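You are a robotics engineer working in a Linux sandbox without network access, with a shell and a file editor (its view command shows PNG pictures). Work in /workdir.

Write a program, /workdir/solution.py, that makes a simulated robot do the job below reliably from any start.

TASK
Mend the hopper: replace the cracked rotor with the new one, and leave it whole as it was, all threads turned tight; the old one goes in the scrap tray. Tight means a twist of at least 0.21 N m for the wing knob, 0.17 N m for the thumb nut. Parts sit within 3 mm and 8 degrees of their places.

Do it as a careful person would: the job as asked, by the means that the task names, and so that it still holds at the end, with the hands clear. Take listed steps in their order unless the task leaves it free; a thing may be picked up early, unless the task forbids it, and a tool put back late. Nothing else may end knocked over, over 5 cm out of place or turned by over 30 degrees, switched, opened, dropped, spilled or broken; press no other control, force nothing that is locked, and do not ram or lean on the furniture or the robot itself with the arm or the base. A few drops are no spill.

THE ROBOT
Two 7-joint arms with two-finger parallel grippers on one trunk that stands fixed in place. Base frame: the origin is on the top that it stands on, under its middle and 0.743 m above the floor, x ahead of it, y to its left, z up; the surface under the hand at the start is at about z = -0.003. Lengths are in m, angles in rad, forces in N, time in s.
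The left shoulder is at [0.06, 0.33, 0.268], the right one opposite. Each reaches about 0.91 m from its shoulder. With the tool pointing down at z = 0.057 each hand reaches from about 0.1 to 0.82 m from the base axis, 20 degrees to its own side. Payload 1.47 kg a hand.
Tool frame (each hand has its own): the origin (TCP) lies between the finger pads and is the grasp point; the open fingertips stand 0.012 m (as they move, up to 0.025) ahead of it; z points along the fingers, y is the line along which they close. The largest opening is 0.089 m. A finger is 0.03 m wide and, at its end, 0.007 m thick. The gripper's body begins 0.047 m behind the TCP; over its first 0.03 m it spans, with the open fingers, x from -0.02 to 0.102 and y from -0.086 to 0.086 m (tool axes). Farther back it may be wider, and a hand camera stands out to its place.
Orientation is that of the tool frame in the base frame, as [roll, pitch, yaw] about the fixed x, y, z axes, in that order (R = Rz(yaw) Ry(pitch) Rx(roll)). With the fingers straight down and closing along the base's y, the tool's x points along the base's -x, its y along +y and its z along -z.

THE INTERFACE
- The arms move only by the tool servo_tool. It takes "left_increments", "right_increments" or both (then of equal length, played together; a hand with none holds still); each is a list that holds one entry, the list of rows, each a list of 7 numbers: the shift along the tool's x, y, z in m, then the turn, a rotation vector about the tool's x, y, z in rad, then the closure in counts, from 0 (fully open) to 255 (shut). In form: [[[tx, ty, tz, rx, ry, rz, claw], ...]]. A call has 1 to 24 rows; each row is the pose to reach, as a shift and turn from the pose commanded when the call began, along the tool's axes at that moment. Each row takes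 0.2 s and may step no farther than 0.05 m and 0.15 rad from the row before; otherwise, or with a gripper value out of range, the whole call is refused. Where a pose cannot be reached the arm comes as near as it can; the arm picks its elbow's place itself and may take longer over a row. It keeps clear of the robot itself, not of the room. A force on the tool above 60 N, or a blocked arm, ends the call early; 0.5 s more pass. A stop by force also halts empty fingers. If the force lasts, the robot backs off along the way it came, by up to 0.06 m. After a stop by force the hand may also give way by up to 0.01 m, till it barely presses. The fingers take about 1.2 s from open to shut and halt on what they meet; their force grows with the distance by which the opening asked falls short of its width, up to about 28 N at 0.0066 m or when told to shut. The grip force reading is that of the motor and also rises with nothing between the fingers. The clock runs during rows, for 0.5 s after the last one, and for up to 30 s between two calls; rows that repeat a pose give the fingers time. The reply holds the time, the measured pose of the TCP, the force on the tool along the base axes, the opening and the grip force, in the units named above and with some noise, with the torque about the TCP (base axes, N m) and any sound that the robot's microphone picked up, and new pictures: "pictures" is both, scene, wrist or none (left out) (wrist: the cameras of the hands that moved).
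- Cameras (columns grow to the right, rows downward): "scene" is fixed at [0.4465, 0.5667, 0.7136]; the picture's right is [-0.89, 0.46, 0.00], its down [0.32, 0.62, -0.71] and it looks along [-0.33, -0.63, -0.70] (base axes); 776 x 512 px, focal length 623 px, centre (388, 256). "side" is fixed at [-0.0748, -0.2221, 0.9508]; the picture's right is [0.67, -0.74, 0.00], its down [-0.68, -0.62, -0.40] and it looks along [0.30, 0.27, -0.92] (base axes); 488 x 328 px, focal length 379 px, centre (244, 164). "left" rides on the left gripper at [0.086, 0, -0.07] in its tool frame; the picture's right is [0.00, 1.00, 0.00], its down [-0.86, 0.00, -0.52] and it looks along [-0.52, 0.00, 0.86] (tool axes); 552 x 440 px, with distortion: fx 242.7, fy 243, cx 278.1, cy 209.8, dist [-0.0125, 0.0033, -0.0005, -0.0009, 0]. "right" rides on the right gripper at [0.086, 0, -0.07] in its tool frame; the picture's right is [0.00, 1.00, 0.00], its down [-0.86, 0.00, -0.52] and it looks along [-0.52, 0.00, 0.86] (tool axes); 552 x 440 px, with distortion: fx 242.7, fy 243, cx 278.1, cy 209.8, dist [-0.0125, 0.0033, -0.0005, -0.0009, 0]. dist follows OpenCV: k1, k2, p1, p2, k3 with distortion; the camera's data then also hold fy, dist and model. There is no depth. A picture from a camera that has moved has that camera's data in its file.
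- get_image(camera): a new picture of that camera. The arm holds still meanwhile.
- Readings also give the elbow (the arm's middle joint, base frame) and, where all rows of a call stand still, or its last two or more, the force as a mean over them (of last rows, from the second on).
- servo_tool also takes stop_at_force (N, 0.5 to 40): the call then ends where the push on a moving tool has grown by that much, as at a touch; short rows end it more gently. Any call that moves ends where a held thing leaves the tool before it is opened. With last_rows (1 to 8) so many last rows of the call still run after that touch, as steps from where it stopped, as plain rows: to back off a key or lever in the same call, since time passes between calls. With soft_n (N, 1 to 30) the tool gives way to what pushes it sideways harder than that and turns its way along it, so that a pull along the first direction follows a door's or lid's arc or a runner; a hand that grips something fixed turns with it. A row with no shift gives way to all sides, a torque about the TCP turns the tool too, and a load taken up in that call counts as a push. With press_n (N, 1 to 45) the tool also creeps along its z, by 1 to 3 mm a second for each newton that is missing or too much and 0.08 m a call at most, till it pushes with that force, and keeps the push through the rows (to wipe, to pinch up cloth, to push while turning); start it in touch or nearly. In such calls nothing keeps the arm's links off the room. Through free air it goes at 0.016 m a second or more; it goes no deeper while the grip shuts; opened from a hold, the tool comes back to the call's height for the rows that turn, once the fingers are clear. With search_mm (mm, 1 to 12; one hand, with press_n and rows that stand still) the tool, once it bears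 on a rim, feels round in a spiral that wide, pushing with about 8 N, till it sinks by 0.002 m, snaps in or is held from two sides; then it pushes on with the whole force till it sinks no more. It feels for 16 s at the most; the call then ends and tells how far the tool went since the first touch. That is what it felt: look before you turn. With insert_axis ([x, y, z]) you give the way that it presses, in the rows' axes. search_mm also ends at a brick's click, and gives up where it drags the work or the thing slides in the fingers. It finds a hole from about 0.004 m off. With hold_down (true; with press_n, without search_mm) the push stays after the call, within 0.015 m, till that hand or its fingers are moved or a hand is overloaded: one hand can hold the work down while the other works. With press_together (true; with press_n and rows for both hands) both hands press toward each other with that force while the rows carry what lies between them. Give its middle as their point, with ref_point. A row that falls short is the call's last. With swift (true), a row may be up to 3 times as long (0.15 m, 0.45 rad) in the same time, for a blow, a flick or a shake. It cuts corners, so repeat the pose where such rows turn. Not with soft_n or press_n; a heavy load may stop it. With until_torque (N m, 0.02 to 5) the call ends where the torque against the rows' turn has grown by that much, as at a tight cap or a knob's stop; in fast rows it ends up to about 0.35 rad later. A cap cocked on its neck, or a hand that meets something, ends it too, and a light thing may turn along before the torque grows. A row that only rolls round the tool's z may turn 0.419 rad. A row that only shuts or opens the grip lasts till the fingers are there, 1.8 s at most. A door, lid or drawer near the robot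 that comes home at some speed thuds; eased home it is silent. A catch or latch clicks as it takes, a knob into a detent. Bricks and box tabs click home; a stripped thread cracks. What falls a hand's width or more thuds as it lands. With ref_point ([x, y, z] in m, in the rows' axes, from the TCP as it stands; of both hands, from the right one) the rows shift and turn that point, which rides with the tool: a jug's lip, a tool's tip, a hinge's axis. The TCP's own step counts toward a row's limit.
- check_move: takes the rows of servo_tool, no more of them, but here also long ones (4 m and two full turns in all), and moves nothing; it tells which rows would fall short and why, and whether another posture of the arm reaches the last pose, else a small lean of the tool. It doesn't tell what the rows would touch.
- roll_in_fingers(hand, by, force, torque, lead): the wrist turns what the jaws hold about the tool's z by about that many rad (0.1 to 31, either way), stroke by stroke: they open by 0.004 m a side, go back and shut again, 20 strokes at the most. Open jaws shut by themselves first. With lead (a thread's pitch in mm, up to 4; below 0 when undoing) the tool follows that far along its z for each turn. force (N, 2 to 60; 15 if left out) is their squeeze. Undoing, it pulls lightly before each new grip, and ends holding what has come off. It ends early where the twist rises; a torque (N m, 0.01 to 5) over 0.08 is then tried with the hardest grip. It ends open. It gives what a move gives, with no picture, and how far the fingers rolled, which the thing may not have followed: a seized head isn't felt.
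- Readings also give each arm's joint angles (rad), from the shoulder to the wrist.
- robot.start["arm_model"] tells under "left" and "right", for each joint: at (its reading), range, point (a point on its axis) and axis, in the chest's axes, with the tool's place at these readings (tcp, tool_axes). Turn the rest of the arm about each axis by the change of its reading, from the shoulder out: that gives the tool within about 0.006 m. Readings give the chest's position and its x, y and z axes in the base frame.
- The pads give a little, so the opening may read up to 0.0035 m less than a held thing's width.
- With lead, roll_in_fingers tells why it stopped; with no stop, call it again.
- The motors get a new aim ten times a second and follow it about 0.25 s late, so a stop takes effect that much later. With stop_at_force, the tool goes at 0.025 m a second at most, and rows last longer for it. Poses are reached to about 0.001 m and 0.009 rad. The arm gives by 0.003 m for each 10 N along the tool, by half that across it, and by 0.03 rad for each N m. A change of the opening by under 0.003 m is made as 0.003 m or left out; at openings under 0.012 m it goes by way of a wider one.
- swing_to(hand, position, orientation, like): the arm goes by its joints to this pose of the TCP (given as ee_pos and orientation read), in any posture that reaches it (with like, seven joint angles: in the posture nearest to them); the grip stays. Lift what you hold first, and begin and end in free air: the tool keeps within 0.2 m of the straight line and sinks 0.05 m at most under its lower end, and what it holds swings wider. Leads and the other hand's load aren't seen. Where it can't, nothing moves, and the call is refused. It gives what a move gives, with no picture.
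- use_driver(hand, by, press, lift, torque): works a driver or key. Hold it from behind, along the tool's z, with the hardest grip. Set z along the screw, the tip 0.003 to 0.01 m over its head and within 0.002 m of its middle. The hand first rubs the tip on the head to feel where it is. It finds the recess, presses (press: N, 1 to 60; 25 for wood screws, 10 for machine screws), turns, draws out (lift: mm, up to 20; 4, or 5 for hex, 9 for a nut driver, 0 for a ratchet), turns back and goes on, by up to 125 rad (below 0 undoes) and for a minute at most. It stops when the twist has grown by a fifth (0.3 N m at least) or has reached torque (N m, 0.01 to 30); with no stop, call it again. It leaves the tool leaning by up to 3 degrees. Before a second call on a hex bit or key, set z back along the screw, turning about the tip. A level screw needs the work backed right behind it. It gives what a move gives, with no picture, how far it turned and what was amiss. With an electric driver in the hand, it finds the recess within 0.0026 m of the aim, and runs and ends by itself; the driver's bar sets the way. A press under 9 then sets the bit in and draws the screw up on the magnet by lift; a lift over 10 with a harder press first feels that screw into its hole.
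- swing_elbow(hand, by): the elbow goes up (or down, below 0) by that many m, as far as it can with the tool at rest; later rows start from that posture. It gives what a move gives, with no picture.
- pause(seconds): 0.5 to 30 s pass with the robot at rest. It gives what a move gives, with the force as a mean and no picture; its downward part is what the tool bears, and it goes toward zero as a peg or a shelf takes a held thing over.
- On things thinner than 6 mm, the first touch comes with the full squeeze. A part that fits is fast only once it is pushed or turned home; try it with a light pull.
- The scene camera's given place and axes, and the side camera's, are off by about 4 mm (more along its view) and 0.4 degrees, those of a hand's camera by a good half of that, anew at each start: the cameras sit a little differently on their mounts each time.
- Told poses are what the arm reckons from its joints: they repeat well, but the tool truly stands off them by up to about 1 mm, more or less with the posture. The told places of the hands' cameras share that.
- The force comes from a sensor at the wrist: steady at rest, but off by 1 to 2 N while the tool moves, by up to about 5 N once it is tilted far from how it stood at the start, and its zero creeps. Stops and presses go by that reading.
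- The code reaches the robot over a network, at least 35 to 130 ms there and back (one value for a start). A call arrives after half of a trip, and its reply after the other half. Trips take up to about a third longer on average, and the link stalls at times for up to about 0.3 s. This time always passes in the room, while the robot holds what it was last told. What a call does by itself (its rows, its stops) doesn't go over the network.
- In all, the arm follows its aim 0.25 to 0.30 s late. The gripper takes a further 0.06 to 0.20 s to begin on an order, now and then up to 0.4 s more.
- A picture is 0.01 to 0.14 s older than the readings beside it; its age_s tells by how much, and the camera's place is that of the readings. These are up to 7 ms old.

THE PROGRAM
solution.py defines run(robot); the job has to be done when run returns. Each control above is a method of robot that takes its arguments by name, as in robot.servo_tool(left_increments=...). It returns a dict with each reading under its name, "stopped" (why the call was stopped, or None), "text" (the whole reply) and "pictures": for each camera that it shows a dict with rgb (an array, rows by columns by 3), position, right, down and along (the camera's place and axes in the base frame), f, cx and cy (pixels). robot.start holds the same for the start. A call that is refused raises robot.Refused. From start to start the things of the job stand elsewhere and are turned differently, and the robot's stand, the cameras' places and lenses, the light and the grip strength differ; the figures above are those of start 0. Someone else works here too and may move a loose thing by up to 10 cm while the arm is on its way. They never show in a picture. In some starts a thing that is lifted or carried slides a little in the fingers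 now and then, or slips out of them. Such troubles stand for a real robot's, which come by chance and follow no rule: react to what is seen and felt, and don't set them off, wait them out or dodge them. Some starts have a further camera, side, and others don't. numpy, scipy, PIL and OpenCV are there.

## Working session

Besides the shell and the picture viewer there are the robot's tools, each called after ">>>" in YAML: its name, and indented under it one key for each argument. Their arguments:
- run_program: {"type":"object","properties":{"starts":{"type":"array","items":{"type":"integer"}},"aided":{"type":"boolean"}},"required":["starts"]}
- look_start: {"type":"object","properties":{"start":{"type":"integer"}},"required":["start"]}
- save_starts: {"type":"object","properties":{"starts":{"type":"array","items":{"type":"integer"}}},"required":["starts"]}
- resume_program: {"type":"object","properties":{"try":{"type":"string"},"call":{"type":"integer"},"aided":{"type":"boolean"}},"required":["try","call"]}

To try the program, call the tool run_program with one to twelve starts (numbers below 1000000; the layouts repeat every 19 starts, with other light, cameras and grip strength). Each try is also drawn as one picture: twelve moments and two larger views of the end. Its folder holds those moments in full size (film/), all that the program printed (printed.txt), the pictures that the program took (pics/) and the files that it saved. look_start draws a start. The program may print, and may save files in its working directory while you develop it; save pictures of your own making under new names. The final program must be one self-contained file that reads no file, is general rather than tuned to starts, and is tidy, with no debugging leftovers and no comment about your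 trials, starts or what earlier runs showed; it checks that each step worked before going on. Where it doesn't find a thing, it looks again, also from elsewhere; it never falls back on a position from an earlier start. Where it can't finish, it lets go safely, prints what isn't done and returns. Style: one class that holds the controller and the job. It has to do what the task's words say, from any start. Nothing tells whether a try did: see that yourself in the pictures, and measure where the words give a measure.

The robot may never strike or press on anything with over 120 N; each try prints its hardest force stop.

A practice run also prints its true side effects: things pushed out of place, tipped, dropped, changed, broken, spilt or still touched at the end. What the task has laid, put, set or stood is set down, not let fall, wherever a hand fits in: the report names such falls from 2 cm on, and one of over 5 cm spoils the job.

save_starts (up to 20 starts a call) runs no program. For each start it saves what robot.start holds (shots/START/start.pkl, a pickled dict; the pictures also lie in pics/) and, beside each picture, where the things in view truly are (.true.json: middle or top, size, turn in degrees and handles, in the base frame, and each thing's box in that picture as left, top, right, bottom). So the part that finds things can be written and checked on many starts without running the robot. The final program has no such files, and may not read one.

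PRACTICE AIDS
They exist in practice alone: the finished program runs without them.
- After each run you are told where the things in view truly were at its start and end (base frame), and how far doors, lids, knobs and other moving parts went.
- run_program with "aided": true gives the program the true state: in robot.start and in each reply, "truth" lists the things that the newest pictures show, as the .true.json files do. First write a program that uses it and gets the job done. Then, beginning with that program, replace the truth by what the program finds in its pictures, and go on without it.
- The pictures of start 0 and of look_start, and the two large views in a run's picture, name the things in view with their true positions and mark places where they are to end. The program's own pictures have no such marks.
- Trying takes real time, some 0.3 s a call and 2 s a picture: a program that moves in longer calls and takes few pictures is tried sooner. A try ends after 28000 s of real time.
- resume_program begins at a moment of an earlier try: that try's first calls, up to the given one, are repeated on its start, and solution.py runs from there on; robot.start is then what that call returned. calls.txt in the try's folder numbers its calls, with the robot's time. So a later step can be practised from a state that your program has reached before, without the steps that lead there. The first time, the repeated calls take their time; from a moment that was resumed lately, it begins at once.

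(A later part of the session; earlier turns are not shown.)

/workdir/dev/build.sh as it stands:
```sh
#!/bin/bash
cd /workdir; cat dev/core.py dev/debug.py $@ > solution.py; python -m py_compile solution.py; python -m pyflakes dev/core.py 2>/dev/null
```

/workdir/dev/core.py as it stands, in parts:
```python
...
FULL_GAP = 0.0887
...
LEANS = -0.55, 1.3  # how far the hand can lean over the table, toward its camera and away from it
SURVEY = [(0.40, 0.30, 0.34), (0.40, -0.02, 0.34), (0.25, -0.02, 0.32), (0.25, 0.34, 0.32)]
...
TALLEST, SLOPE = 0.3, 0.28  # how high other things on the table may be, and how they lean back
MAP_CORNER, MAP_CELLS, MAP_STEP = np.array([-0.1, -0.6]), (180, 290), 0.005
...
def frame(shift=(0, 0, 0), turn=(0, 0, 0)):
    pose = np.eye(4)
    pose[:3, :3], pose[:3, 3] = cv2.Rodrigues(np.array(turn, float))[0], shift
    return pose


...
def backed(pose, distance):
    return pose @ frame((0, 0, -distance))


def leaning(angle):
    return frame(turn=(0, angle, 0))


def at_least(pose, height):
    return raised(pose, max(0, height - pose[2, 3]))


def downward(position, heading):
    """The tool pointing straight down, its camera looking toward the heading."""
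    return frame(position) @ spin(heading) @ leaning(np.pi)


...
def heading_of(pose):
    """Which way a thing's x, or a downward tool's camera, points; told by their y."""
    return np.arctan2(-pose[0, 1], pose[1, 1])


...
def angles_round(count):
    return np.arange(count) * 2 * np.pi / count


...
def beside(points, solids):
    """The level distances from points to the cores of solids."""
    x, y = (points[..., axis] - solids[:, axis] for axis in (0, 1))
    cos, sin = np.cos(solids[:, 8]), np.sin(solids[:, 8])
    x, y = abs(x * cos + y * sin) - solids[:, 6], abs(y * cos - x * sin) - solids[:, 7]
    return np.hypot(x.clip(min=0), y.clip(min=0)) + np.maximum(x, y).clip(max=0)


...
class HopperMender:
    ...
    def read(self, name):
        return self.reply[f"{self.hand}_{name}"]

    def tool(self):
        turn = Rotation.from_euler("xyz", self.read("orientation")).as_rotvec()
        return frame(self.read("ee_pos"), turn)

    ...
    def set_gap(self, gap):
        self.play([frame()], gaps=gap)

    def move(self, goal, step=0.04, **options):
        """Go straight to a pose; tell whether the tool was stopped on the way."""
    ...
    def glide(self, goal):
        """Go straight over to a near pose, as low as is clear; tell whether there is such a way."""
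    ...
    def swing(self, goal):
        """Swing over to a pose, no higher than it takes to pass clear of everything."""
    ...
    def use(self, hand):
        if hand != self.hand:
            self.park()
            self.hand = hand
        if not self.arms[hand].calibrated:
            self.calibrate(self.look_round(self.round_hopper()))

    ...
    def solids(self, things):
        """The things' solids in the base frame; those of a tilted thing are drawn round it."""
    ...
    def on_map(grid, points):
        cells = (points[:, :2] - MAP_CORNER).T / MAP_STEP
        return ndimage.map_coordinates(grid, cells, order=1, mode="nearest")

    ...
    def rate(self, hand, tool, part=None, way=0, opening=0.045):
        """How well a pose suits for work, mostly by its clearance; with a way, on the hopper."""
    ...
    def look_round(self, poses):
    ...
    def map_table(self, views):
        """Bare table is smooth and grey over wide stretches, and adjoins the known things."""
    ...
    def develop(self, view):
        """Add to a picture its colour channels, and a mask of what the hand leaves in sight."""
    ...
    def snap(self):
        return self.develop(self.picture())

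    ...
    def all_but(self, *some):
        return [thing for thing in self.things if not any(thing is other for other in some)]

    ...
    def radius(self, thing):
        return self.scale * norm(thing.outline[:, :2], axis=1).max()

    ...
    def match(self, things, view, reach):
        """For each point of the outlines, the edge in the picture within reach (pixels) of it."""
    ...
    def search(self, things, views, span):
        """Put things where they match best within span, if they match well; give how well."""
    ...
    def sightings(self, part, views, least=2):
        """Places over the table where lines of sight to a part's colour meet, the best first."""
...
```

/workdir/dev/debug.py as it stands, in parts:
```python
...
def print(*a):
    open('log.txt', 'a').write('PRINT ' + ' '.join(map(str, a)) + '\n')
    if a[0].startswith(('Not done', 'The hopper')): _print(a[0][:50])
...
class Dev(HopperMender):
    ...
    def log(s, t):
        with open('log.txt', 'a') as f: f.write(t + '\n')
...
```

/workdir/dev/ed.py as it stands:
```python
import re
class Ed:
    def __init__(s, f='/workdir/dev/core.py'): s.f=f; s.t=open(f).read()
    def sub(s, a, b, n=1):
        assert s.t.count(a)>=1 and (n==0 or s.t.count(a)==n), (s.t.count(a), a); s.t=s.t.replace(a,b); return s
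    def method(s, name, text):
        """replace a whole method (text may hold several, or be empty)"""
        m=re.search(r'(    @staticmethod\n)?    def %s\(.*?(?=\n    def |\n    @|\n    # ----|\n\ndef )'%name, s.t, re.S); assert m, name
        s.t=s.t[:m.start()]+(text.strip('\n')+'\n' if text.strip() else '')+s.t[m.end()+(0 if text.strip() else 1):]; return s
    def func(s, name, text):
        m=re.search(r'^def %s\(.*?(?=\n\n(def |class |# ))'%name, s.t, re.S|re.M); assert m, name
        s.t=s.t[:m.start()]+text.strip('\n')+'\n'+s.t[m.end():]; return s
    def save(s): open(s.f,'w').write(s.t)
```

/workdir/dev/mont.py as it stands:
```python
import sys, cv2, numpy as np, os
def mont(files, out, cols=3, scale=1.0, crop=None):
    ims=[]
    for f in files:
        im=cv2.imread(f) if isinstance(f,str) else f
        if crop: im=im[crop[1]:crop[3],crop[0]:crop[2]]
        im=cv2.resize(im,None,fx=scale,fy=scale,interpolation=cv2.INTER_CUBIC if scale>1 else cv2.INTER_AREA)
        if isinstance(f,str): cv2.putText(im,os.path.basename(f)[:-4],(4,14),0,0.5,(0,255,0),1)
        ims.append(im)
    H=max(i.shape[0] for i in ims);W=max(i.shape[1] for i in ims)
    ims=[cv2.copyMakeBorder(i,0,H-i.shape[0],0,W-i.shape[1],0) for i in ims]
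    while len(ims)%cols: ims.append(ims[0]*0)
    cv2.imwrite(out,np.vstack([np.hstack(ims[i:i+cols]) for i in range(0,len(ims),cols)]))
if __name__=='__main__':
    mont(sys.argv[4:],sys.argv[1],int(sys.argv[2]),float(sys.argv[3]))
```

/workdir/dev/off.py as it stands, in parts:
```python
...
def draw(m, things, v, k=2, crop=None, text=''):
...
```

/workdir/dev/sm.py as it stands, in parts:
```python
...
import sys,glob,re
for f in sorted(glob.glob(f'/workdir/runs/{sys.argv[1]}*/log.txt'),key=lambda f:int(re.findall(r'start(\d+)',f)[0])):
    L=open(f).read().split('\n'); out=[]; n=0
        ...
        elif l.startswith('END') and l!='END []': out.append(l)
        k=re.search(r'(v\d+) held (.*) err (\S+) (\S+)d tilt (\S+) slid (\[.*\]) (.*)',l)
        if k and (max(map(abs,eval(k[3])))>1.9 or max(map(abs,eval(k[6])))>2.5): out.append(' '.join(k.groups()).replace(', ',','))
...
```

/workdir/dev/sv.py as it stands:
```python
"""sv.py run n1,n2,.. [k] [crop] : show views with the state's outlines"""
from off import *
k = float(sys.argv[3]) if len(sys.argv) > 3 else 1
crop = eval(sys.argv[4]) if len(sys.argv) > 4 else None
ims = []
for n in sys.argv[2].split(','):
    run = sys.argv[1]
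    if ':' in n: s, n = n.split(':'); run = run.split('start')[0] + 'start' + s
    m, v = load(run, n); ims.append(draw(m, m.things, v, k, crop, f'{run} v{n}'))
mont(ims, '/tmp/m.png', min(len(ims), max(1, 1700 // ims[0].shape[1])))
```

```bash
cd /workdir/dev && cat > dr.sh <<'EOF'
#!/bin/bash
# drop-related lines of logs
for r in "$@"; do echo "-- $r"; grep -E 'DROP|TROUBLE|examine|pinch|Letting|Error| track ' /workdir/runs/$r/log.txt | grep -v '^  #' | sed 's/thumb //; s/wing //; s/the //g; s/  */ /g; s/\. / /g; s/!! TROUBLE/!!/; s/examine //; s/seated /s/; s/astray /a/; s/score //' | cut -c1-110 | uniq -c | sed 's/^ *1 //' | head -${N:-60}; done
EOF
chmod +x dr.sh; N=42 ./dr.sh 026_start14 026_start15 026_start9; N=20 ./dr.sh 026_start16
```

```text
-- 026_start14
DROP nut at [359 239 44.]
!! nut slipped out of fingers
 track 101
 v10-12 [364 248 31.] nut err [0.1,0.3,-0.2] 0.2d tilt 0/0 q0.73 s0 a0 3s
DROP bowl at [460 -21 81.]
!! bowl slipped out of fingers
 track 212
 v19-24 [462 -25 58.] bowl err [-0.5,0.7,-0.2] 0.4d tilt 0/0 q0.73 s0 a0 47s
DROP knob at [399 300 57.]
!! knob slipped out of fingers
 track 303
 v27-32 [405 302 31.] knob err [-0.7,0.2,0.7] 87.7d tilt 90/90 q0.39 s0 a1 5s
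 pinch knob left 3 head 130 lean 52>74 tilt 67 w51
 track 357
 v37-39 [340 371 5.] knob err [-0.5,0.4,0.6] 0.1d tilt 179/180 q0.94 s0 a1 3s
 pinch knob left 3 head 88 lean 74>-32 tilt 73 w51
!! fingers met something over knob
 track 385
 v41-43 [345 346 3.] knob err [-0.3,0.1,0.6] 0.5d tilt 179/180 q0.95 s0 a1 3s
 pinch knob left 3 head 88 lean 74>-32 tilt 73 w51
!! fingers met something over knob
 track 413
 v45-47 [344 346 3.] knob err [-0.3,-0.0,0.9] -0.2d tilt 179/180 q0.94 s0 a1 3s
 pinch knob left 3 head 88 lean 74>-32 tilt 73 w51
!! fingers met something over knob
 track 440
 v49-51 [345 346 3.] knob err [-0.3,0.1,0.8] -0.4d tilt 179/180 q0.94 s0 a1 3s
 pinch knob left 3 head 88 lean 74>-32 tilt 73 w51
!! fingers met something over knob
 track 467
 v53-55 [345 346 3.] knob err [-0.3,-0.1,0.8] 0.6d tilt 179/180 q0.94 s0 a1 3s
 pinch knob left 3 head 89 lean 74>-32 tilt 73 w51
!! fingers met something over knob
 track 494
 v57-59 [344 347 3.] knob err [-0.3,0.1,0.9] -0.4d tilt 179/180 q0.95 s0 a1 3s
 pinch knob left 3 head 88 lean 74>-32 tilt 73 w51
!! fingers met something over knob
 track 521
 v61-63 [345 347 3.] knob err [-0.3,0.3,0.5] -0.3d tilt 179/180 q0.94 s0 a1 3s
 pinch knob left 3 head 88 lean 74>-32 tilt 73 w51
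!! fingers met something over knob
-- 026_start15
DROP nut at [300 200 50.]
!! nut slipped out of fingers
 track 104
 v10-12 [287 202 40.] nut err [0.6,-0.4,0.2] 0.2d tilt 0/0 q0.7 s0 a0 5s
DROP knob at [320 -39 114.]
!! knob slipped out of fingers
 track 385
 v40-42 [310 -39 40.] NOT knob err [-97.0,153.3,30.0] -27.4d tilt 6/180 q0.28 s0 a1 3s
 v46-48 [ 406 -193 12.] knob err [-0.8,-0.4,1.2] -0.1d tilt 179/180 q0.91 s0 a1 3s
 pinch knob left 2 head 57 lean -0>74 tilt 107 w50
 track 451
 v53-55 [360 -10 12.] knob err [-0.8,-0.9,0.8] -89.4d tilt 90/90 q0.41 s0 a1 3s
 pinch knob left 8 head -90 lean -0>74 tilt 16 w51
!! it found no way there; nothing moved
PRINT Letting go: it found no way there; nothing moved
PRINT Letting go: there was no better place for knob
 track 495
 v58-60 [361 -15 11.] knob err [-0.4,-1.0,0.8] 85.4d tilt 89/90 q0.39 s0 a1 3s
 pinch knob left 8 head -91 lean -0>74 tilt 15 w51
!! it found no way there; nothing moved
PRINT Letting go: it found no way there; nothing moved
PRINT Letting go: there was no better place for knob
 track 537
 v63-65 [361 -15 11.] knob err [-0.8,-0.7,1.1] 85.4d tilt 89/90 q0.41 s0 a1 3s
 pinch knob left 8 head -90 lean -0>74 tilt 14 w51
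!! it found no way there; nothing moved
PRINT Letting go: it found no way there; nothing moved
PRINT Letting go: there was no better place for knob
 track 580
 v68-70 [361 -15 12.] knob err [-0.4,-0.4,1.1] 86.7d tilt 89/90 q0.42 s0 a1 3s
 pinch knob left 8 head -93 lean -0>74 tilt 15 w51
!! it found no way there; nothing moved
PRINT Letting go: it found no way there; nothing moved
PRINT Letting go: there was no better place for knob
 track 621
 v73-75 [361 -14 11.] knob err [-0.2,-0.4,0.7] 85.2d tilt 89/90 q0.4 s0 a1 3s
 pinch knob left 8 head -93 lean -0>74 tilt 15 w51
!! it found no way there; nothing moved
PRINT Letting go: it found no way there; nothing moved
PRINT Letting go: there was no better place for knob
 track 665
 v78-80 [360 -14 11.] knob err [-0.6,-0.7,0.9] 85.7d tilt 89/90 q0.42 s0 a1 3s
-- 026_start9
DROP nut at [251 -35 96.]
!! nut slipped out of fingers
 track 280
 v17-22 [247 -33 38.] nut err [-0.4,-0.9,0.9] 0.4d tilt 180/180 q0.98 s0 a1 6s
 pinch nut left 0 head 143 lean -0>74 tilt 106 w35
 track 338
 v27-29 [231 -65 11.] nut err [-0.4,-0.8,1.0] -0.1d tilt 91/90 q0.42 s0 a1 3s
 pinch nut left 6 head 28 lean -0>74 tilt 17 w35
!! something is in way of nut
PRINT Letting go: something is in way of nut
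PRINT Letting go: there was no better place for nut
 track 385
 v34-36 [238 -61 16.] nut err [-0.2,-0.7,0.3] 0.2d tilt 0/0 q0.71 s0 a0 3s
DROP new rotor at [259 286 111.]
!! new rotor slipped out of fingers
 track 562
 v52-57 [261 291 40.] new rotor err [0.2,-0.3,0.2] 0.0d tilt 5/5 q0.92 s0 a1 15s
 track 618
 v62-64 [320 300 10.] new rotor err [0.3,-0.5,-0.0] 0.3d tilt 0/0 q0.93 s0 a0 8s
DROP knob at [300 80 99.]
!! knob slipped out of fingers
 track 687
 v71-76 [291 70 38.] knob err [-0.1,-0.1,1.0] -0.1d tilt 180/180 q0.95 s0 a1 6s
 pinch knob left -2 head 25 lean 52>-32 tilt 97 w33
 track 739
 v81-83 [315 109 19.] NOT knob err [-1.3,3.1,0.2] 2.1d tilt 97/90 q0.31 s0 a1 4s
!! arm fell short
 track 784
 v89-91 [315 109 19.] NOT knob err [-1.3,3.1,0.2] 2.1d tilt 97/90 q0.28 s0 a1 3s
 v95-97 [503 5 82.] NOT knob err [-1.3,3.1,0.2] 2.1d tilt 97/90 q0.38 s0 a1 3s
!! place is out of reach
 track 846
 v100-102 [315 109 19.] NOT knob err [-1.3,3.1,0.2] 2.1d tilt 97/90 q0.28 s0 a1 4s
!! place is out of reach
 track 891
 v108-110 [315 109 19.] NOT knob err [-1.3,3.1,0.2] 2.1d tilt 97/90 q0.33 s0 a1 4s
!! place is out of reach
 track 934
 v116-118 [315 109 19.] NOT knob err [-1.3,3.1,0.2] 2.1d tilt 97/90 q0.28 s0 a1 3s
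!! place is out of reach
 track 976
 v124-126 [315 109 19.] NOT knob err [-1.3,3.1,0.2] 2.1d tilt 97/90 q0.28 s0 a1 3s
-- 026_start16
DROP nut at [412 -86 116.]
!! nut slipped out of fingers
 track 127
 v10-12 [427 -83 35.] NOT nut err [181.7,-86.9,-23.7] 0.2d tilt 11/0 q0.14 s0 a1 5s
 v15-17 [535 100 53.] NOT nut err [181.7,-86.9,-23.7] 0.2d tilt 11/0 q0.24 s0 a1 3s
 v18-20 [527 54 53.] NOT nut err [181.7,-86.9,-23.7] 0.2d tilt 11/0 q0.22 s0 a1 3s
 v22-24 [-40 176 7.] NOT nut err [181.7,-86.9,-23.7] 0.2d tilt 11/0 q0.07 s0 a1 4s
 v25-27 [507 -57 53.] NOT nut err [181.7,-86.9,-23.7] 0.2d tilt 11/0 q0.16 s0 a1 3s
 v30-32 [-242 576 35.] NOT nut err [181.7,-86.9,-23.7] 0.2d tilt 11/0 q0.0 s0 a1 3s
 v33-35 [-273 590 11.] NOT nut err [181.7,-86.9,-23.7] 0.2d tilt 11/0 q0.09 s0 a1 3s
 v38-40 [566 186 77.] NOT nut err [181.7,-86.9,-23.7] 0.2d tilt 11/0 q0.22 s0 a1 3s
!! nut is not to be seen
 track 374
 v61-63 [427 -83 35.] NOT nut err [181.7,-86.9,-23.7] 0.2d tilt 11/0 q0.1 s0 a1 3s
 v66-68 [535 100 53.] NOT nut err [181.7,-86.9,-23.7] 0.2d tilt 11/0 q0.24 s0 a1 3s
 v69-71 [527 55 53.] NOT nut err [181.7,-86.9,-23.7] 0.2d tilt 11/0 q0.23 s0 a1 3s
 v72-74 [ 22 451 41.] NOT nut err [181.7,-86.9,-23.7] 0.2d tilt 11/0 q0.0 s0 a1 2s
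 v75-77 [-43 165 1.] NOT nut err [181.7,-86.9,-23.7] 0.2d tilt 11/0 q0.04 s0 a1 3s
 v79-81 [-16 515 3.] NOT nut err [181.7,-86.9,-23.7] 0.2d tilt 11/0 q0.0 s0 a1 3s
 v82-84 [507 -57 51.] NOT nut err [181.7,-86.9,-23.7] 0.2d tilt 11/0 q0.17 s0 a1 3s
```

```bash
cd /workdir/runs && c() { cut -c1-${1:-150} | sed 's/the //g'; }; grep -B5 -m1 "TROUBLE the fingers met" 026_start14/log.txt | c; grep -B14 -m1 "track 357" 026_start14/log.txt | c; echo; grep -B6 -m1 "TROUBLE it found" 026_start15/log.txt | c; echo;  grep -B6 -m1 "TROUBLE something is" 026_start9/log.txt | c;  grep -B5 -m1 "TROUBLE the arm fell" 026_start9/log.txt | c 250; grep -B3 -m1 "TROUBLE the place" 026_start9/log.txt | c; grep -A4 DROP 026_start16/log.txt | c; cd ../dev; ./py sv.py 026_start9 81,82,83,16:13,16:14,16:21 1
```

```text
  #375 794s glide l [346.7,431.5,92.8] y89 F[1.3,0.5,-1.2] Tz-0.18 g50.8/0.1  
  #376 795s glide l [347.4,430.6,34.0] y88 F[1.3,0.7,-1.0] Tz-0.19 g50.8/0.1  
 v40 locate wing knob err [-0.4,0.4,0.6] 0.0d tilt 179/180 moved 0.1 q[1.0]
  #380 799s reach_for l [345.6,397.5,23.9] y88 F[1.4,0.4,-0.9] Tz-0.2 g50.8/0.1  
  #381 800s reach_for l [346.3,392.7,22.9] y88 F[1.3,0.5,-1.2] Tz-0.18 g50.8/0.3 SR 1: force 
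!! TROUBLE fingers met something over wing knob
  #337 736s swing l [386.7,307.6,64.6] y130 F[0.6,1.2,-1.2] Tz-0.14 g52.0/0.1  
 v33 locate wing knob err [-1.0,-0.1,0.7] 87.8d tilt 90/90 moved 0.5 q[1.0]
  #341 740s reach_for l [404.6,285.2,42.5] y130 F[0.2,1.3,-1.1] Tz-0.1 g52.0/0.0  
  #342 742s reach_for l [422.3,264.5,20.6] y130 F[0.3,1.3,-1.4] Tz-0.14 g52.0/0.1  
 v34 locate wing knob err [-1.1,-0.2,0.7] 88.0d tilt 90/90 moved 0.2 q[0.72]
  #345 745s set_gap l [421.9,264.6,20.6] y130 F[0.2,1.2,-1.1] Tz-0.12 g41.2/26.9  
  #346 747s take l [421.3,264.8,52.0] y130 F[0.4,1.3,-1.4] Tz-0.13 g41.2/27.2  
  #348 748s glide l [421.3,264.8,67.6] y130 F[0.7,1.4,-1.5] Tz-0.17 g41.2/26.6  
  #349 751s glide l [340.1,387.1,66.6] y90 F[1.7,0.3,-1.5] Tz-0.24 g41.2/27.1  
 v35 held wing knob err [-0.5,0.1,0.3] -22.6d tilt 67/67 slid [0.2, 0.4, 0.7] q0.75/0.84/56
  #352 755s touch_down l [341.1,387.3,30.0] y90 F[1.4,0.6,-1.3] Tz-0.19 g41.2/26.7  
  #353 756s touch_down l [341.1,387.3,22.5] y90 F[2.0,-0.7,1.5] Tz-0.27 g41.2/26.7 SR 6: force 
  #354 758s set_gap l [341.1,387.4,22.4] y90 F[1.2,0.5,-0.9] Tz-0.17 g52.0/0.0  
  #355 759s release l [341.0,387.2,102.8] y90 F[1.3,0.7,-1.2] Tz-0.18 g52.0/0.1  
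 track 357

  #482 864s take l [361.6,-4.6,58.6] y-93 F[0.8,-0.7,0.3] Tz0.0 g40.4/26.8  
  #483 866s swing l [361.5,-4.5,149.4] y-93 F[0.8,-0.8,0.4] Tz0.0 g40.4/27.2  
  !! swing_to refused: it found no way there; nothing moved
  #485 867s travel l [361.5,-4.6,250.0] y-93 F[0.8,-0.5,0.3] Tz-0.02 g40.4/27.0  
  #486 868s travel l [361.9,-5.0,250.0] y-93 F[1.0,-0.8,0.4] Tz-0.01 g40.4/27.4  
  !! swing_to refused: it found no way there; nothing moved
!! TROUBLE it found no way there; nothing moved

  #368 803s glide l [224.2,-68.0,72.6] y29 F[-0.6,-0.2,-0.6] Tz-0.01 g24.0/28.2  
  #369 806s glide l [247.5,-55.3,72.8] y30 F[-3.7,0.3,-3.4] Tz0.31 g24.0/27.7  
  #370 807s glide l [246.7,-56.6,72.6] y30 F[-4.0,0.6,-3.4] Tz0.36 g24.0/28.2  
 v32 held thumb nut err [0.6,0.0,0.6] 0.4d tilt 17/16 slid [0.3, 0.5, 1.1] q0.92/0.92/1
  #373 810s touch_down l [248.3,-55.3,34.5] y29 F[-3.9,0.5,-3.4] Tz0.34 g24.0/27.5  
  #374 812s touch_down l [248.2,-55.5,29.5] y29 F[-4.7,-0.2,-1.6] Tz0.29 g24.0/28.1 SR 5: force 
!! TROUBLE something is in way of thumb nut
  !! swing_to refused: it found no way there; nothing moved
  #777 1376s travel l [250.3,340.3,320.2] y-180 F[-0.3,0.1,-0.2] Tz0.0 g88.8/0.1  
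  #778 1376s travel l [250.3,340.3,320.1] y-180 F[-0.2,-0.2,0.1] Tz0.0 g88.8/0.0  
  #779 1379s swing l [230.7,27.1,247.6] y0 F[1.1,-0.1,0.1] Tz0.01 g88.8/0.1  
  #780 1382s travel l [78.7,28.8,247.9] y0 F[1.0,-0.3,-0.1] Tz0.01 g88.8/0.0  !! ["left hand out of reach,approached as far as arm can: row 9 (row 9: arm would meet robot's body; short by 0.02 m and 0.0 rad)"]
!! TROUBLE arm fell short
  !! swing_to refused: it found no way there; nothing moved
  #841 1452s travel l [250.1,340.0,320.0] y180 F[0.1,-0.1,0.0] Tz0.0 g88.8/0.0  
  #842 1453s travel l [250.1,340.0,320.0] y180 F[-0.1,0.2,-0.1] Tz0.0 g88.8/0.0  
!! TROUBLE place is out of reach
DROP thumb nut at [412. -86. 116.]
  #121 308s glide l [424.0,-81.5,144.8] y150 F[0.5,0.1,0.6] Tz-0.01 g43.1/0.1  !! ['heard: thud']
  #122 309s glide l [423.5,-81.8,144.8] y150 F[0.0,0.2,0.3] Tz0.0 g43.1/0.0  
  #123 311s set_gap l [423.5,-81.8,144.8] y150 F[-0.1,0.2,0.3] Tz0.0 g0.0/20.6  
!! TROUBLE thumb nut slipped out of fingers
```

View /tmp/m.png

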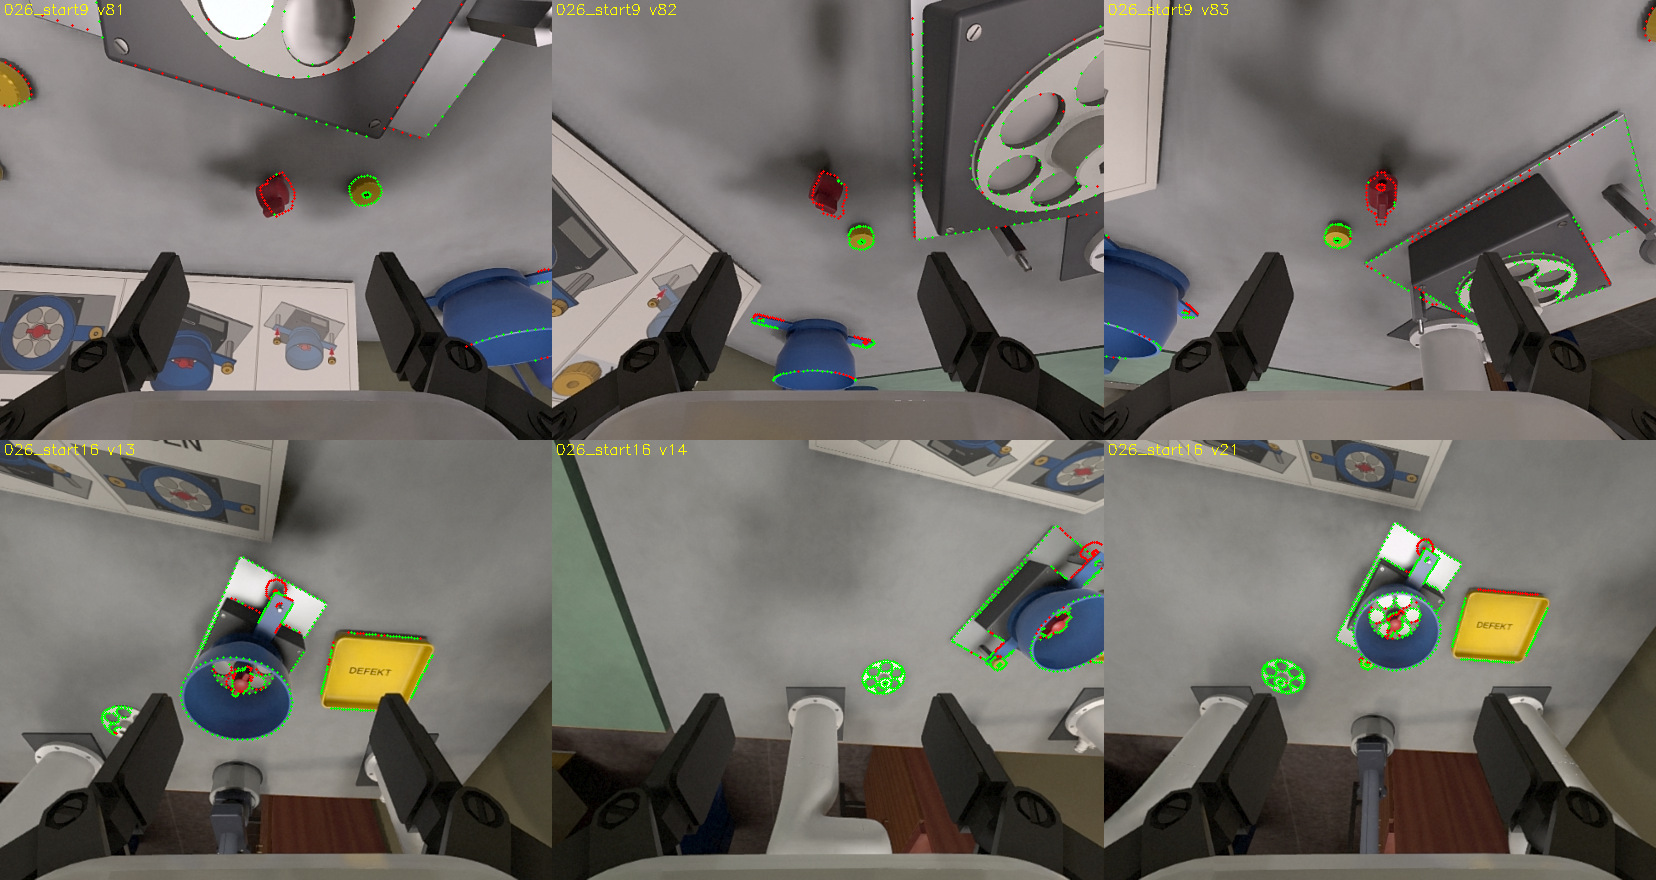

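```bash
cd /workdir/dev && cat > /tmp/e6.py <<'EOF'
from ed import Ed
e = Ed()
e.sub('LEANS = -0.55, 1.3 ','LEANS = -0.55, 1.17 ')
e.sub('(0, 0.3, -0.3, 0.6, 0.9, 1.1, LEANS[1])','(0, -0.15, -0.35, 0.3, 0.6, 0.9, LEANS[1])')
e.method('travel','''
    def travel(self, goal):
        """Go over to a pose; if the robot finds no way there, go upright and wide of its mast."""
        try:
            if not self.glide(goal):
                self.swing(goal)
        except self.robot.Refused:
            self.out_of_reach.append((self.hand, goal))
            start, end = (at_least(pose, self.table + 0.25) for pose in (self.tool(), goal))
            first, last = (downward((max(0.23, pose[0, 3]), *pose[1:3, 3]), heading_of(pose))
                           for pose in (start, end))
            self.move(start)
            self.move(first, step=0.02)
            self.swing(last)
            self.move(end, step=0.02)
            self.move(goal, step=0.02)
            self.out_of_reach.pop()
''')
e.method('lookouts','''
    def glances(self, hand, poses):
        """Views from those of the poses that the hand gets to; each adds to the table's map."""
        for pose in poses:
            self.use(hand)
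            if not self.held:
                self.set_gap(FULL_GAP)
            load = self.held
            try:
                self.travel(pose)
            except (RuntimeError, self.robot.Refused):
                if load:
                    raise
                continue
            view = self.snap()
            self.map_table([view])
            yield view

    def lookouts(self, thing, hand):
        """Wide views, first round where a thing last was."""
        for place, heading in product([(*thing.pose[:2, 3], 0.26), *SURVEY], (np.pi, 1, -1)):
            poses = [frame((more, 0, 0)) @ downward(place, heading + turn)
                     for more in (0, 0.06, -0.06, -0.12) for turn in (0, 0.4, -0.4)]
            clear = (pose for pose in poses if self.rate(hand, pose) > 0.005)
            yield from self.glances(hand, islice(clear, 1))
''')
e.sub('from itertools import product','from itertools import islice, product')
e.sub('''            if len(chosen) > 1:
                self.use(hand)
                self.set_gap(FULL_GAP)
                return self.look_round(pose for _, pose in chosen[:3])
''','''            if len(chosen) > 1:
                return [*islice(self.glances(hand, [pose for _, pose in chosen]), 3)]
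''')
e.sub('''        for eye, way in zip(eyes, ways):
''','''        solids = self.solids(self.all_but(part))
        for eye, way in zip(eyes, ways):
''')
e.sub('''            if support.max() > least - 0.6 and levels[support.argmax()] > 0.003:
                places.append((support.max(), points[support.argmax()]))
''','''            place, level = points[support.argmax()], levels[support.argmax()]
            borne = level < 0.025 or (beside(place, solids) - solids[:, 2]).min() < 0.01
            if support.max() > least - 0.6 and level > 0.003 and borne and place[0] > -0.03:
                places.append((support.max(), place))
''')
e.sub('''            return [frame(middle, (0, 0, turn)) @ frame(turn=(tilt, 0, 0))
                    @ frame((0, 0, -part.middle * self.scale))
                    for middle in self.sightings(part, views)[:2]
                    for tilt, turn in product((0, 0.78, np.pi / 2, np.pi), angles_round(12))]
''','''            tilts = [leaning(np.pi / 2)] + [frame(turn=(n * np.pi / 4, 0, 0)) for n in (0, 1, 2, 4)]
            return [backed(frame(middle, (0, 0, turn)) @ tilt, part.middle * self.scale)
                    for middle in self.sightings(part, views)[:2]
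                    for tilt, turn in product(tilts, angles_round(12))]
''')
e.sub('''        bare, disc = to_known < 0.025, cv2.getStructuringElement(cv2.MORPH_ELLIPSE, (21, 21))
''','''        disc = cv2.getStructuringElement(cv2.MORPH_ELLIPSE, (21, 21))
''')
e.sub('''            bare |= (labels > 0) & np.isin(labels, labels[to_known < 0.005])
        clutter = ndimage.binary_opening(~bare, iterations=2, border_value=1)
''','''            self.bare |= (labels > 0) & np.isin(labels, labels[to_known < 0.005])
        clutter = ndimage.binary_opening(~self.bare & (to_known > 0.025), iterations=2, border_value=1)
''')
e.sub('''        self.room = self.tall_room = None''','''        self.bare = np.zeros(MAP_CELLS, bool)
        self.room = self.tall_room = None''')
e.sub('''        self.room, self.table, self.arms["left"].mount = None, 0.0, frame()
''','''        self.room, self.table, self.arms["left"].mount = None, 0.0, frame()
        self.bare[:] = False
''')
e.save()
EOF
./py /tmp/e6.py; cat >> off.py <<'EOF'
def showmap(m, text=''):
    im = np.dstack([(m.room > 0) * 200, (m.tall_room > 0) * 200, m.bare * 200]).astype(np.uint8)[::-1, ::-1].copy()
    for t in m.things:
        c = (np.array(MAP_CELLS) - (t.pose[:2, 3] - MAP_CORNER) / MAP_STEP)[::-1]; cv2.circle(im, tuple(c.astype(int)), int(m.radius(t) / MAP_STEP), (0, 0, 255))
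    im = cv2.resize(im, None, fx=1.8, fy=1.8); cv2.putText(im, text, (3, 14), 0, 0.5, (0, 255, 255), 1); return im
EOF
cat > /tmp/a.py <<'EOF'
from off import *
r='026_start16'; m,_=load(r,10); m.bare=np.zeros(MAP_CELLS,bool); ims=[]
def V(n):
    v=load(r,n)[1]; a=load(r,60)[0].arms; 
    if n<8: v.arm=a['left']; m.develop(v)
    return v
m.map_table([V(n) for n in range(1,8)]); ims.append(showmap(m))
m.map_table([V(n) for n in range(10,13)]); ims.append(showmap(m))
W=[V(n) for n in range(13,61)]; W=[v for v in W if v.tool[2,2]<-.999 and v.tool[2,3]>.23]; m.map_table(W); ims.append(showmap(m))
p=[t for t in m.nuts if t.astray][0]; print([(v.n,round(np.degrees(heading_of(v.tool)))) for v in W]); print((np.array(m.sightings(p,W))*1000).round()[:12].tolist())
for v in [v for v in W if abs(heading_of(v.tool))<1.2][::3][:3]: ims.append(cv2.resize(draw(m,[],v,1,None,str(v.n)),ims[0].shape[1::-1]))
mont(ims,'/tmp/m.png',3)
EOF
./py /tmp/a.py
```

```text
[(13, -180), (14, -180), (21, 180), (28, -180), (29, 180), (36, 57), (37, 57), (41, 58), (42, 57), (43, 57), (44, -57), (45, -57), (46, -57), (47, -29), (48, -57), (52, -180), (53, 180), (54, -151), (55, 57), (56, 57), (57, 86), (58, -57), (59, -57), (60, -57)]
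[[695.0, -152.0, -1.0], [696.0, -152.0, -1.0], [688.0, -152.0, 7.0], [690.0, -151.0, 5.0], [767.0, 458.0, 13.0], [356.0, -170.0, 15.0], [356.0, -169.0, 15.0], [768.0, 459.0, 11.0], [13.0, 836.0, 5.0], [26.0, 783.0, 19.0]]
```

View /tmp/m.png

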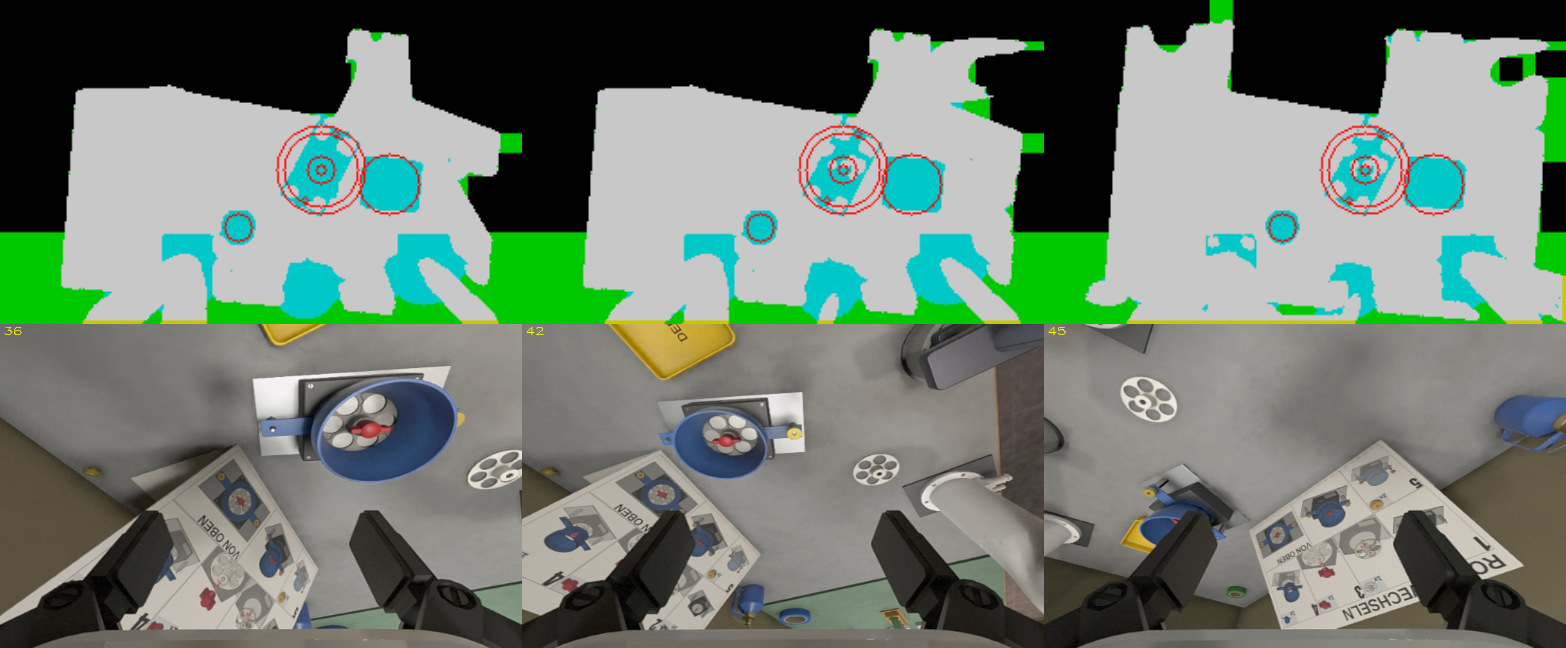

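```bash
cd /workdir/dev && cat > /tmp/e7.py <<'EOF'
from ed import Ed
e = Ed()
e.sub('''            tall = self.on_map(self.tall_room, balls[:, :2] - np.outer(heights, (SLOPE, 0)))
''','''            slope = 0 if any(thing.astray for thing in self.things) else SLOPE  # walls don't lean
            tall = self.on_map(self.tall_room, balls[:, :2] - np.outer(heights, (slope, 0)))
''')
e.save()
EOF
./py /tmp/e7.py; cat > ds.py <<'EOF'
"""ds.py NNN : compact story of drops and troubles"""
import sys,glob,re
for f in sorted(glob.glob(f'/workdir/runs/{sys.argv[1]}*/log.txt'),key=lambda f:int(re.findall(r'start(\d+)',f)[0])):
    out=[]; n=0
    for l in open(f).read().split('\n'):
        k=re.match(r'  #(\d+)',l); n=k[1] if k else n
        if l.startswith('DROP'): out.append(f"\n   #{n} D-{l.split(' at ')[0].split()[-1]}")
        elif l.startswith('!! TROUBLE') or 'Letting go' in l:
            if 'slipped' in l and out and ' D-' in out[-1]: continue
            out.append(f"[#{n} "+re.sub('the |thumb |wing |!! TROUBLE |PRINT ','',l)[:34]+']')
        elif ' examine ' in l:
            k=re.search(r'err (\S+) \S+ tilt (\S+).*seated (\d) astray (\d)',l)
            if 'NOT' in l: out.append('no@'+l.split()[0])
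            elif k: e=max(map(abs,eval(k[1]))); out.append(k[2]+('S' if k[3]=='1' else '' if k[4]=='1' else 'ok')+(f'(err{e:.0f} {l.split()[0]})' if e>2.5 else ''))
            else: out.append('found')
        elif l.startswith(' pinch'): k=re.search(r'(left|right) score (\S+).*lean (\S+)',l); out.append(f'p{k[1][0]}{k[2]}:{k[3]}')
        elif 'refused' in l: out.append('ref')
        elif 'Error' in l or 'blocked' in l or '60 N' in l or 'overload' in l: out.append(f'#{n} '+l[-70:])
        elif l.startswith('END') and l!='END []': out.append(l[:80])
        k=re.search(r'(v\d+) held (.*) err (\S+) (\S+)d tilt (\S+) slid (\[.*\]) (.*)',l)
        if k and max(map(abs,eval(k[3])))>2.5: out.append(' '.join(k.groups()).replace(', ',','))
    print(re.findall(r'start(\d+)',f)[0]+':','\n'.join(x[:int(sys.argv[2]) if len(sys.argv)>2 else 330] for x in ' '.join(out).split('\n')))
EOF
./build.sh dev/drop.py
```

```text
(no output)
```

>>> run_program:
  starts: [14,15,9,16,17,18]
  aided: true

```text
start 14: the program ran to its end; ended at 2120 s after 1122 calls; force stops 0; side effects: none; picture: runs/027_start14/film.png
truly, at the start (base frame, m): hopper base middle [0.267, 0.129, 0.034], turned -5.0 degrees; rotor middle [0.235, 0.482, 0.004], turned 173.0 degrees; hopper bowl middle [0.267, 0.129, 0.08], turned -5.0 degrees; wing knob middle [0.267, 0.129, 0.078], turned -5.0 degrees; thumb nut middle [0.169, 0.138, 0.054], turned -5.0 degrees; thumb nut middle [0.365, 0.12, 0.054], turned -5.0 degrees; cracked rotor middle [0.267, 0.129, 0.055], turned -5.0 degrees; scrap tray top [0.289, -0.11, -0.004], turned -84.0 degrees; leaflet middle [0.556, 0.304, 0.117], turned -87.0 degrees; scrap tray middle [0.289, -0.11, 0.003], turned -84.0 degrees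; oil can middle [0.557, 0.71, 0.088], turned -64.0 degrees; insulating tape middle [0.63, -0.258, 0.002], turned -84.0 degrees
truly, at the end (base frame, m): hopper base middle [0.267, 0.13, 0.034], turned -6.0 degrees; rotor middle [0.267, 0.13, 0.055], turned 54.0 degrees; hopper bowl middle [0.267, 0.131, 0.08], turned -6.0 degrees; wing knob middle [0.267, 0.13, 0.078], turned 48.0 degrees; thumb nut middle [0.168, 0.14, 0.054], turned 170.0 degrees; thumb nut middle [0.365, 0.12, 0.054], turned 39.0 degrees; cracked rotor middle [0.287, -0.11, 0.008], turned -25.0 degrees; scrap tray top [0.289, -0.11, -0.004], turned -84.0 degrees
The hopper is mended.

start 15: the program ran to its end; ended at 1466 s after 926 calls; force stops 0; side effects: none; picture: runs/027_start15/film.png
truly, at the start (base frame, m): hopper base middle [0.242, 0.071, 0.041], turned -169.0 degrees; rotor middle [0.192, 0.329, 0.012], turned -25.0 degrees; hopper bowl middle [0.242, 0.071, 0.086], turned -169.0 degrees; wing knob middle [0.242, 0.071, 0.084], turned -169.0 degrees; thumb nut middle [0.337, 0.089, 0.061], turned -169.0 degrees; thumb nut middle [0.147, 0.052, 0.061], turned -169.0 degrees; cracked rotor middle [0.242, 0.071, 0.062], turned -169.0 degrees; scrap tray top [0.204, -0.185, 0.004], turned -96.0 degrees; leaflet middle [0.514, 0.048, 0.126], turned -88.0 degrees; scrap tray middle [0.204, -0.185, 0.011], turned -96.0 degrees; insulating tape middle [0.508, -0.398, 0.009], turned -96.0 degrees
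truly, at the end (base frame, m): hopper base middle [0.242, 0.071, 0.041], turned -169.0 degrees; rotor middle [0.192, 0.329, 0.012], turned -25.0 degrees; hopper bowl middle [0.237, 0.095, 0.089], turned -172.0 degrees; wing knob middle [0.242, 0.071, 0.084], turned -169.0 degrees; thumb nut middle [0.281, 0.212, 0.007], turned -170.0 degrees; thumb nut middle [0.362, -0.04, 0.007], turned -129.0 degrees; cracked rotor middle [0.242, 0.071, 0.062], turned -169.0 degrees; scrap tray top [0.204, -0.185, 0.004], turned -96.0 degrees
Not done: take off the bowl; take off the wing kno

start 9: the program ran to its end; ended at 1658 s after 834 calls; force stops 0; side effects: none; picture: runs/027_start9/film.png
truly, at the start (base frame, m): hopper base middle [0.178, 0.117, 0.041], turned -106.0 degrees; rotor middle [0.298, 0.368, 0.01], turned 105.0 degrees; hopper bowl middle [0.178, 0.117, 0.088], turned -106.0 degrees; wing knob middle [0.178, 0.117, 0.086], turned -106.0 degrees; thumb nut middle [0.206, 0.215, 0.062], turned -106.0 degrees; thumb nut middle [0.149, 0.019, 0.062], turned -106.0 degrees; cracked rotor middle [0.178, 0.117, 0.063], turned -106.0 degrees; scrap tray top [0.243, -0.182, 0.002], turned -93.0 degrees; leaflet middle [0.557, -0.027, 0.14], turned -95.0 degrees; scrap tray middle [0.243, -0.182, 0.009], turned -93.0 degrees; fifty cent tube middle [0.318, 1.013, 0.057], turned -88.0 degrees
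truly, at the end (base frame, m): hopper base middle [0.177, 0.117, 0.041], turned -109.0 degrees; rotor middle [0.177, 0.117, 0.063], turned 11.0 degrees; hopper bowl middle [0.176, 0.116, 0.088], turned -109.0 degrees; wing knob middle [0.177, 0.117, 0.086], turned -58.0 degrees; thumb nut middle [0.171, 0.214, 0.012], turned -112.0 degrees; thumb nut middle [0.21, -0.06, 0.005], turned -167.0 degrees; cracked rotor middle [0.241, -0.183, 0.014], turned -154.0 degrees; scrap tray top [0.243, -0.182, 0.002], turned -93.0 degrees
Not done: fit the thumb nut; fit the thumb nut; se

start 16: the program ran to its end; ended at 1743 s after 851 calls; force stops 0; side effects: none; picture: runs/027_start16/film.png
truly, at the start (base frame, m): hopper base middle [0.329, -0.041, 0.036], turned -28.0 degrees; rotor middle [0.169, 0.186, 0.007], turned -4.0 degrees; hopper bowl middle [0.329, -0.041, 0.08], turned -28.0 degrees; wing knob middle [0.329, -0.041, 0.078], turned -28.0 degrees; thumb nut middle [0.246, 0.004, 0.056], turned -28.0 degrees; thumb nut middle [0.413, -0.086, 0.056], turned -28.0 degrees; cracked rotor middle [0.329, -0.041, 0.056], turned -28.0 degrees; scrap tray top [0.289, -0.23, 0.0], turned -95.0 degrees; leaflet middle [0.601, 0.109, 0.125], turned -100.0 degrees; scrap tray middle [0.289, -0.23, 0.007], turned -95.0 degrees; insulating tape middle [0.598, -0.436, 0.005], turned -95.0 degrees
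truly, at the end (base frame, m): hopper base middle [0.326, -0.039, 0.036], turned -28.0 degrees; rotor middle [0.326, -0.039, 0.056], turned -29.0 degrees; hopper bowl middle [0.325, -0.039, 0.08], turned -28.0 degrees; wing knob middle [0.326, -0.039, 0.078], turned -132.0 degrees; thumb nut middle [0.242, 0.006, 0.056], turned -9.0 degrees; thumb nut middle [0.41, -0.084, 0.056], turned 58.0 degrees; cracked rotor middle [0.287, -0.233, 0.011], turned -95.0 degrees; scrap tray top [0.289, -0.23, 0.0], turned -95.0 degrees
The hopper is mended.

start 17: the program ran to its end; ended at 2567 s after 1365 calls; force stops 0; side effects: hopper disc worn was dropped, not set down; picture: runs/027_start17/film.png
truly, at the start (base frame, m): hopper base middle [0.207, -0.095, 0.039], turned -91.0 degrees; rotor middle [0.195, 0.182, 0.007], turned 72.0 degrees; hopper bowl middle [0.207, -0.095, 0.088], turned -91.0 degrees; wing knob middle [0.207, -0.095, 0.086], turned -91.0 degrees; thumb nut middle [0.208, 0.011, 0.061], turned -91.0 degrees; thumb nut middle [0.206, -0.201, 0.061], turned -91.0 degrees; cracked rotor middle [0.207, -0.095, 0.062], turned -91.0 degrees; scrap tray top [0.41, -0.141, -0.002], turned -154.0 degrees; leaflet middle [0.594, -0.003, 0.12], turned -85.0 degrees; scrap tray middle [0.41, -0.141, 0.005], turned -154.0 degrees
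truly, at the end (base frame, m): hopper base middle [0.205, -0.092, 0.039], turned -91.0 degrees; rotor middle [0.205, -0.092, 0.062], turned 28.0 degrees; hopper bowl middle [0.205, -0.092, 0.088], turned -91.0 degrees; wing knob middle [0.205, -0.092, 0.086], turned -123.0 degrees; thumb nut middle [0.208, 0.014, 0.061], turned -49.0 degrees; thumb nut middle [0.203, -0.198, 0.061], turned 151.0 degrees; cracked rotor middle [0.386, -0.151, 0.011], turned -95.0 degrees; scrap tray top [0.409, -0.141, -0.002], turned -154.0 degrees
The hopper is mended.

start 18: the program ran to its end; ended at 2868 s after 1558 calls; force stops 0; side effects: none; picture: runs/027_start18/film.png
truly, at the start (base frame, m): hopper base middle [0.177, 0.091, 0.045], turned -99.0 degrees; rotor middle [0.191, 0.404, 0.013], turned -84.0 degrees; hopper bowl middle [0.177, 0.091, 0.094], turned -99.0 degrees; wing knob middle [0.177, 0.091, 0.092], turned -99.0 degrees; thumb nut middle [0.194, 0.195, 0.067], turned -99.0 degrees; thumb nut middle [0.16, -0.014, 0.067], turned -99.0 degrees; cracked rotor middle [0.177, 0.091, 0.068], turned -99.0 degrees; scrap tray top [0.246, -0.226, 0.004], turned -83.0 degrees; leaflet middle [0.415, 0.024, 0.137], turned -82.0 degrees; oil can middle [0.495, 0.599, 0.092], turned -63.0 degrees; scrap tray middle [0.246, -0.226, 0.011], turned -83.0 degrees
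truly, at the end (base frame, m): 
Not done: fit the thumb nut; see that the cracked
```

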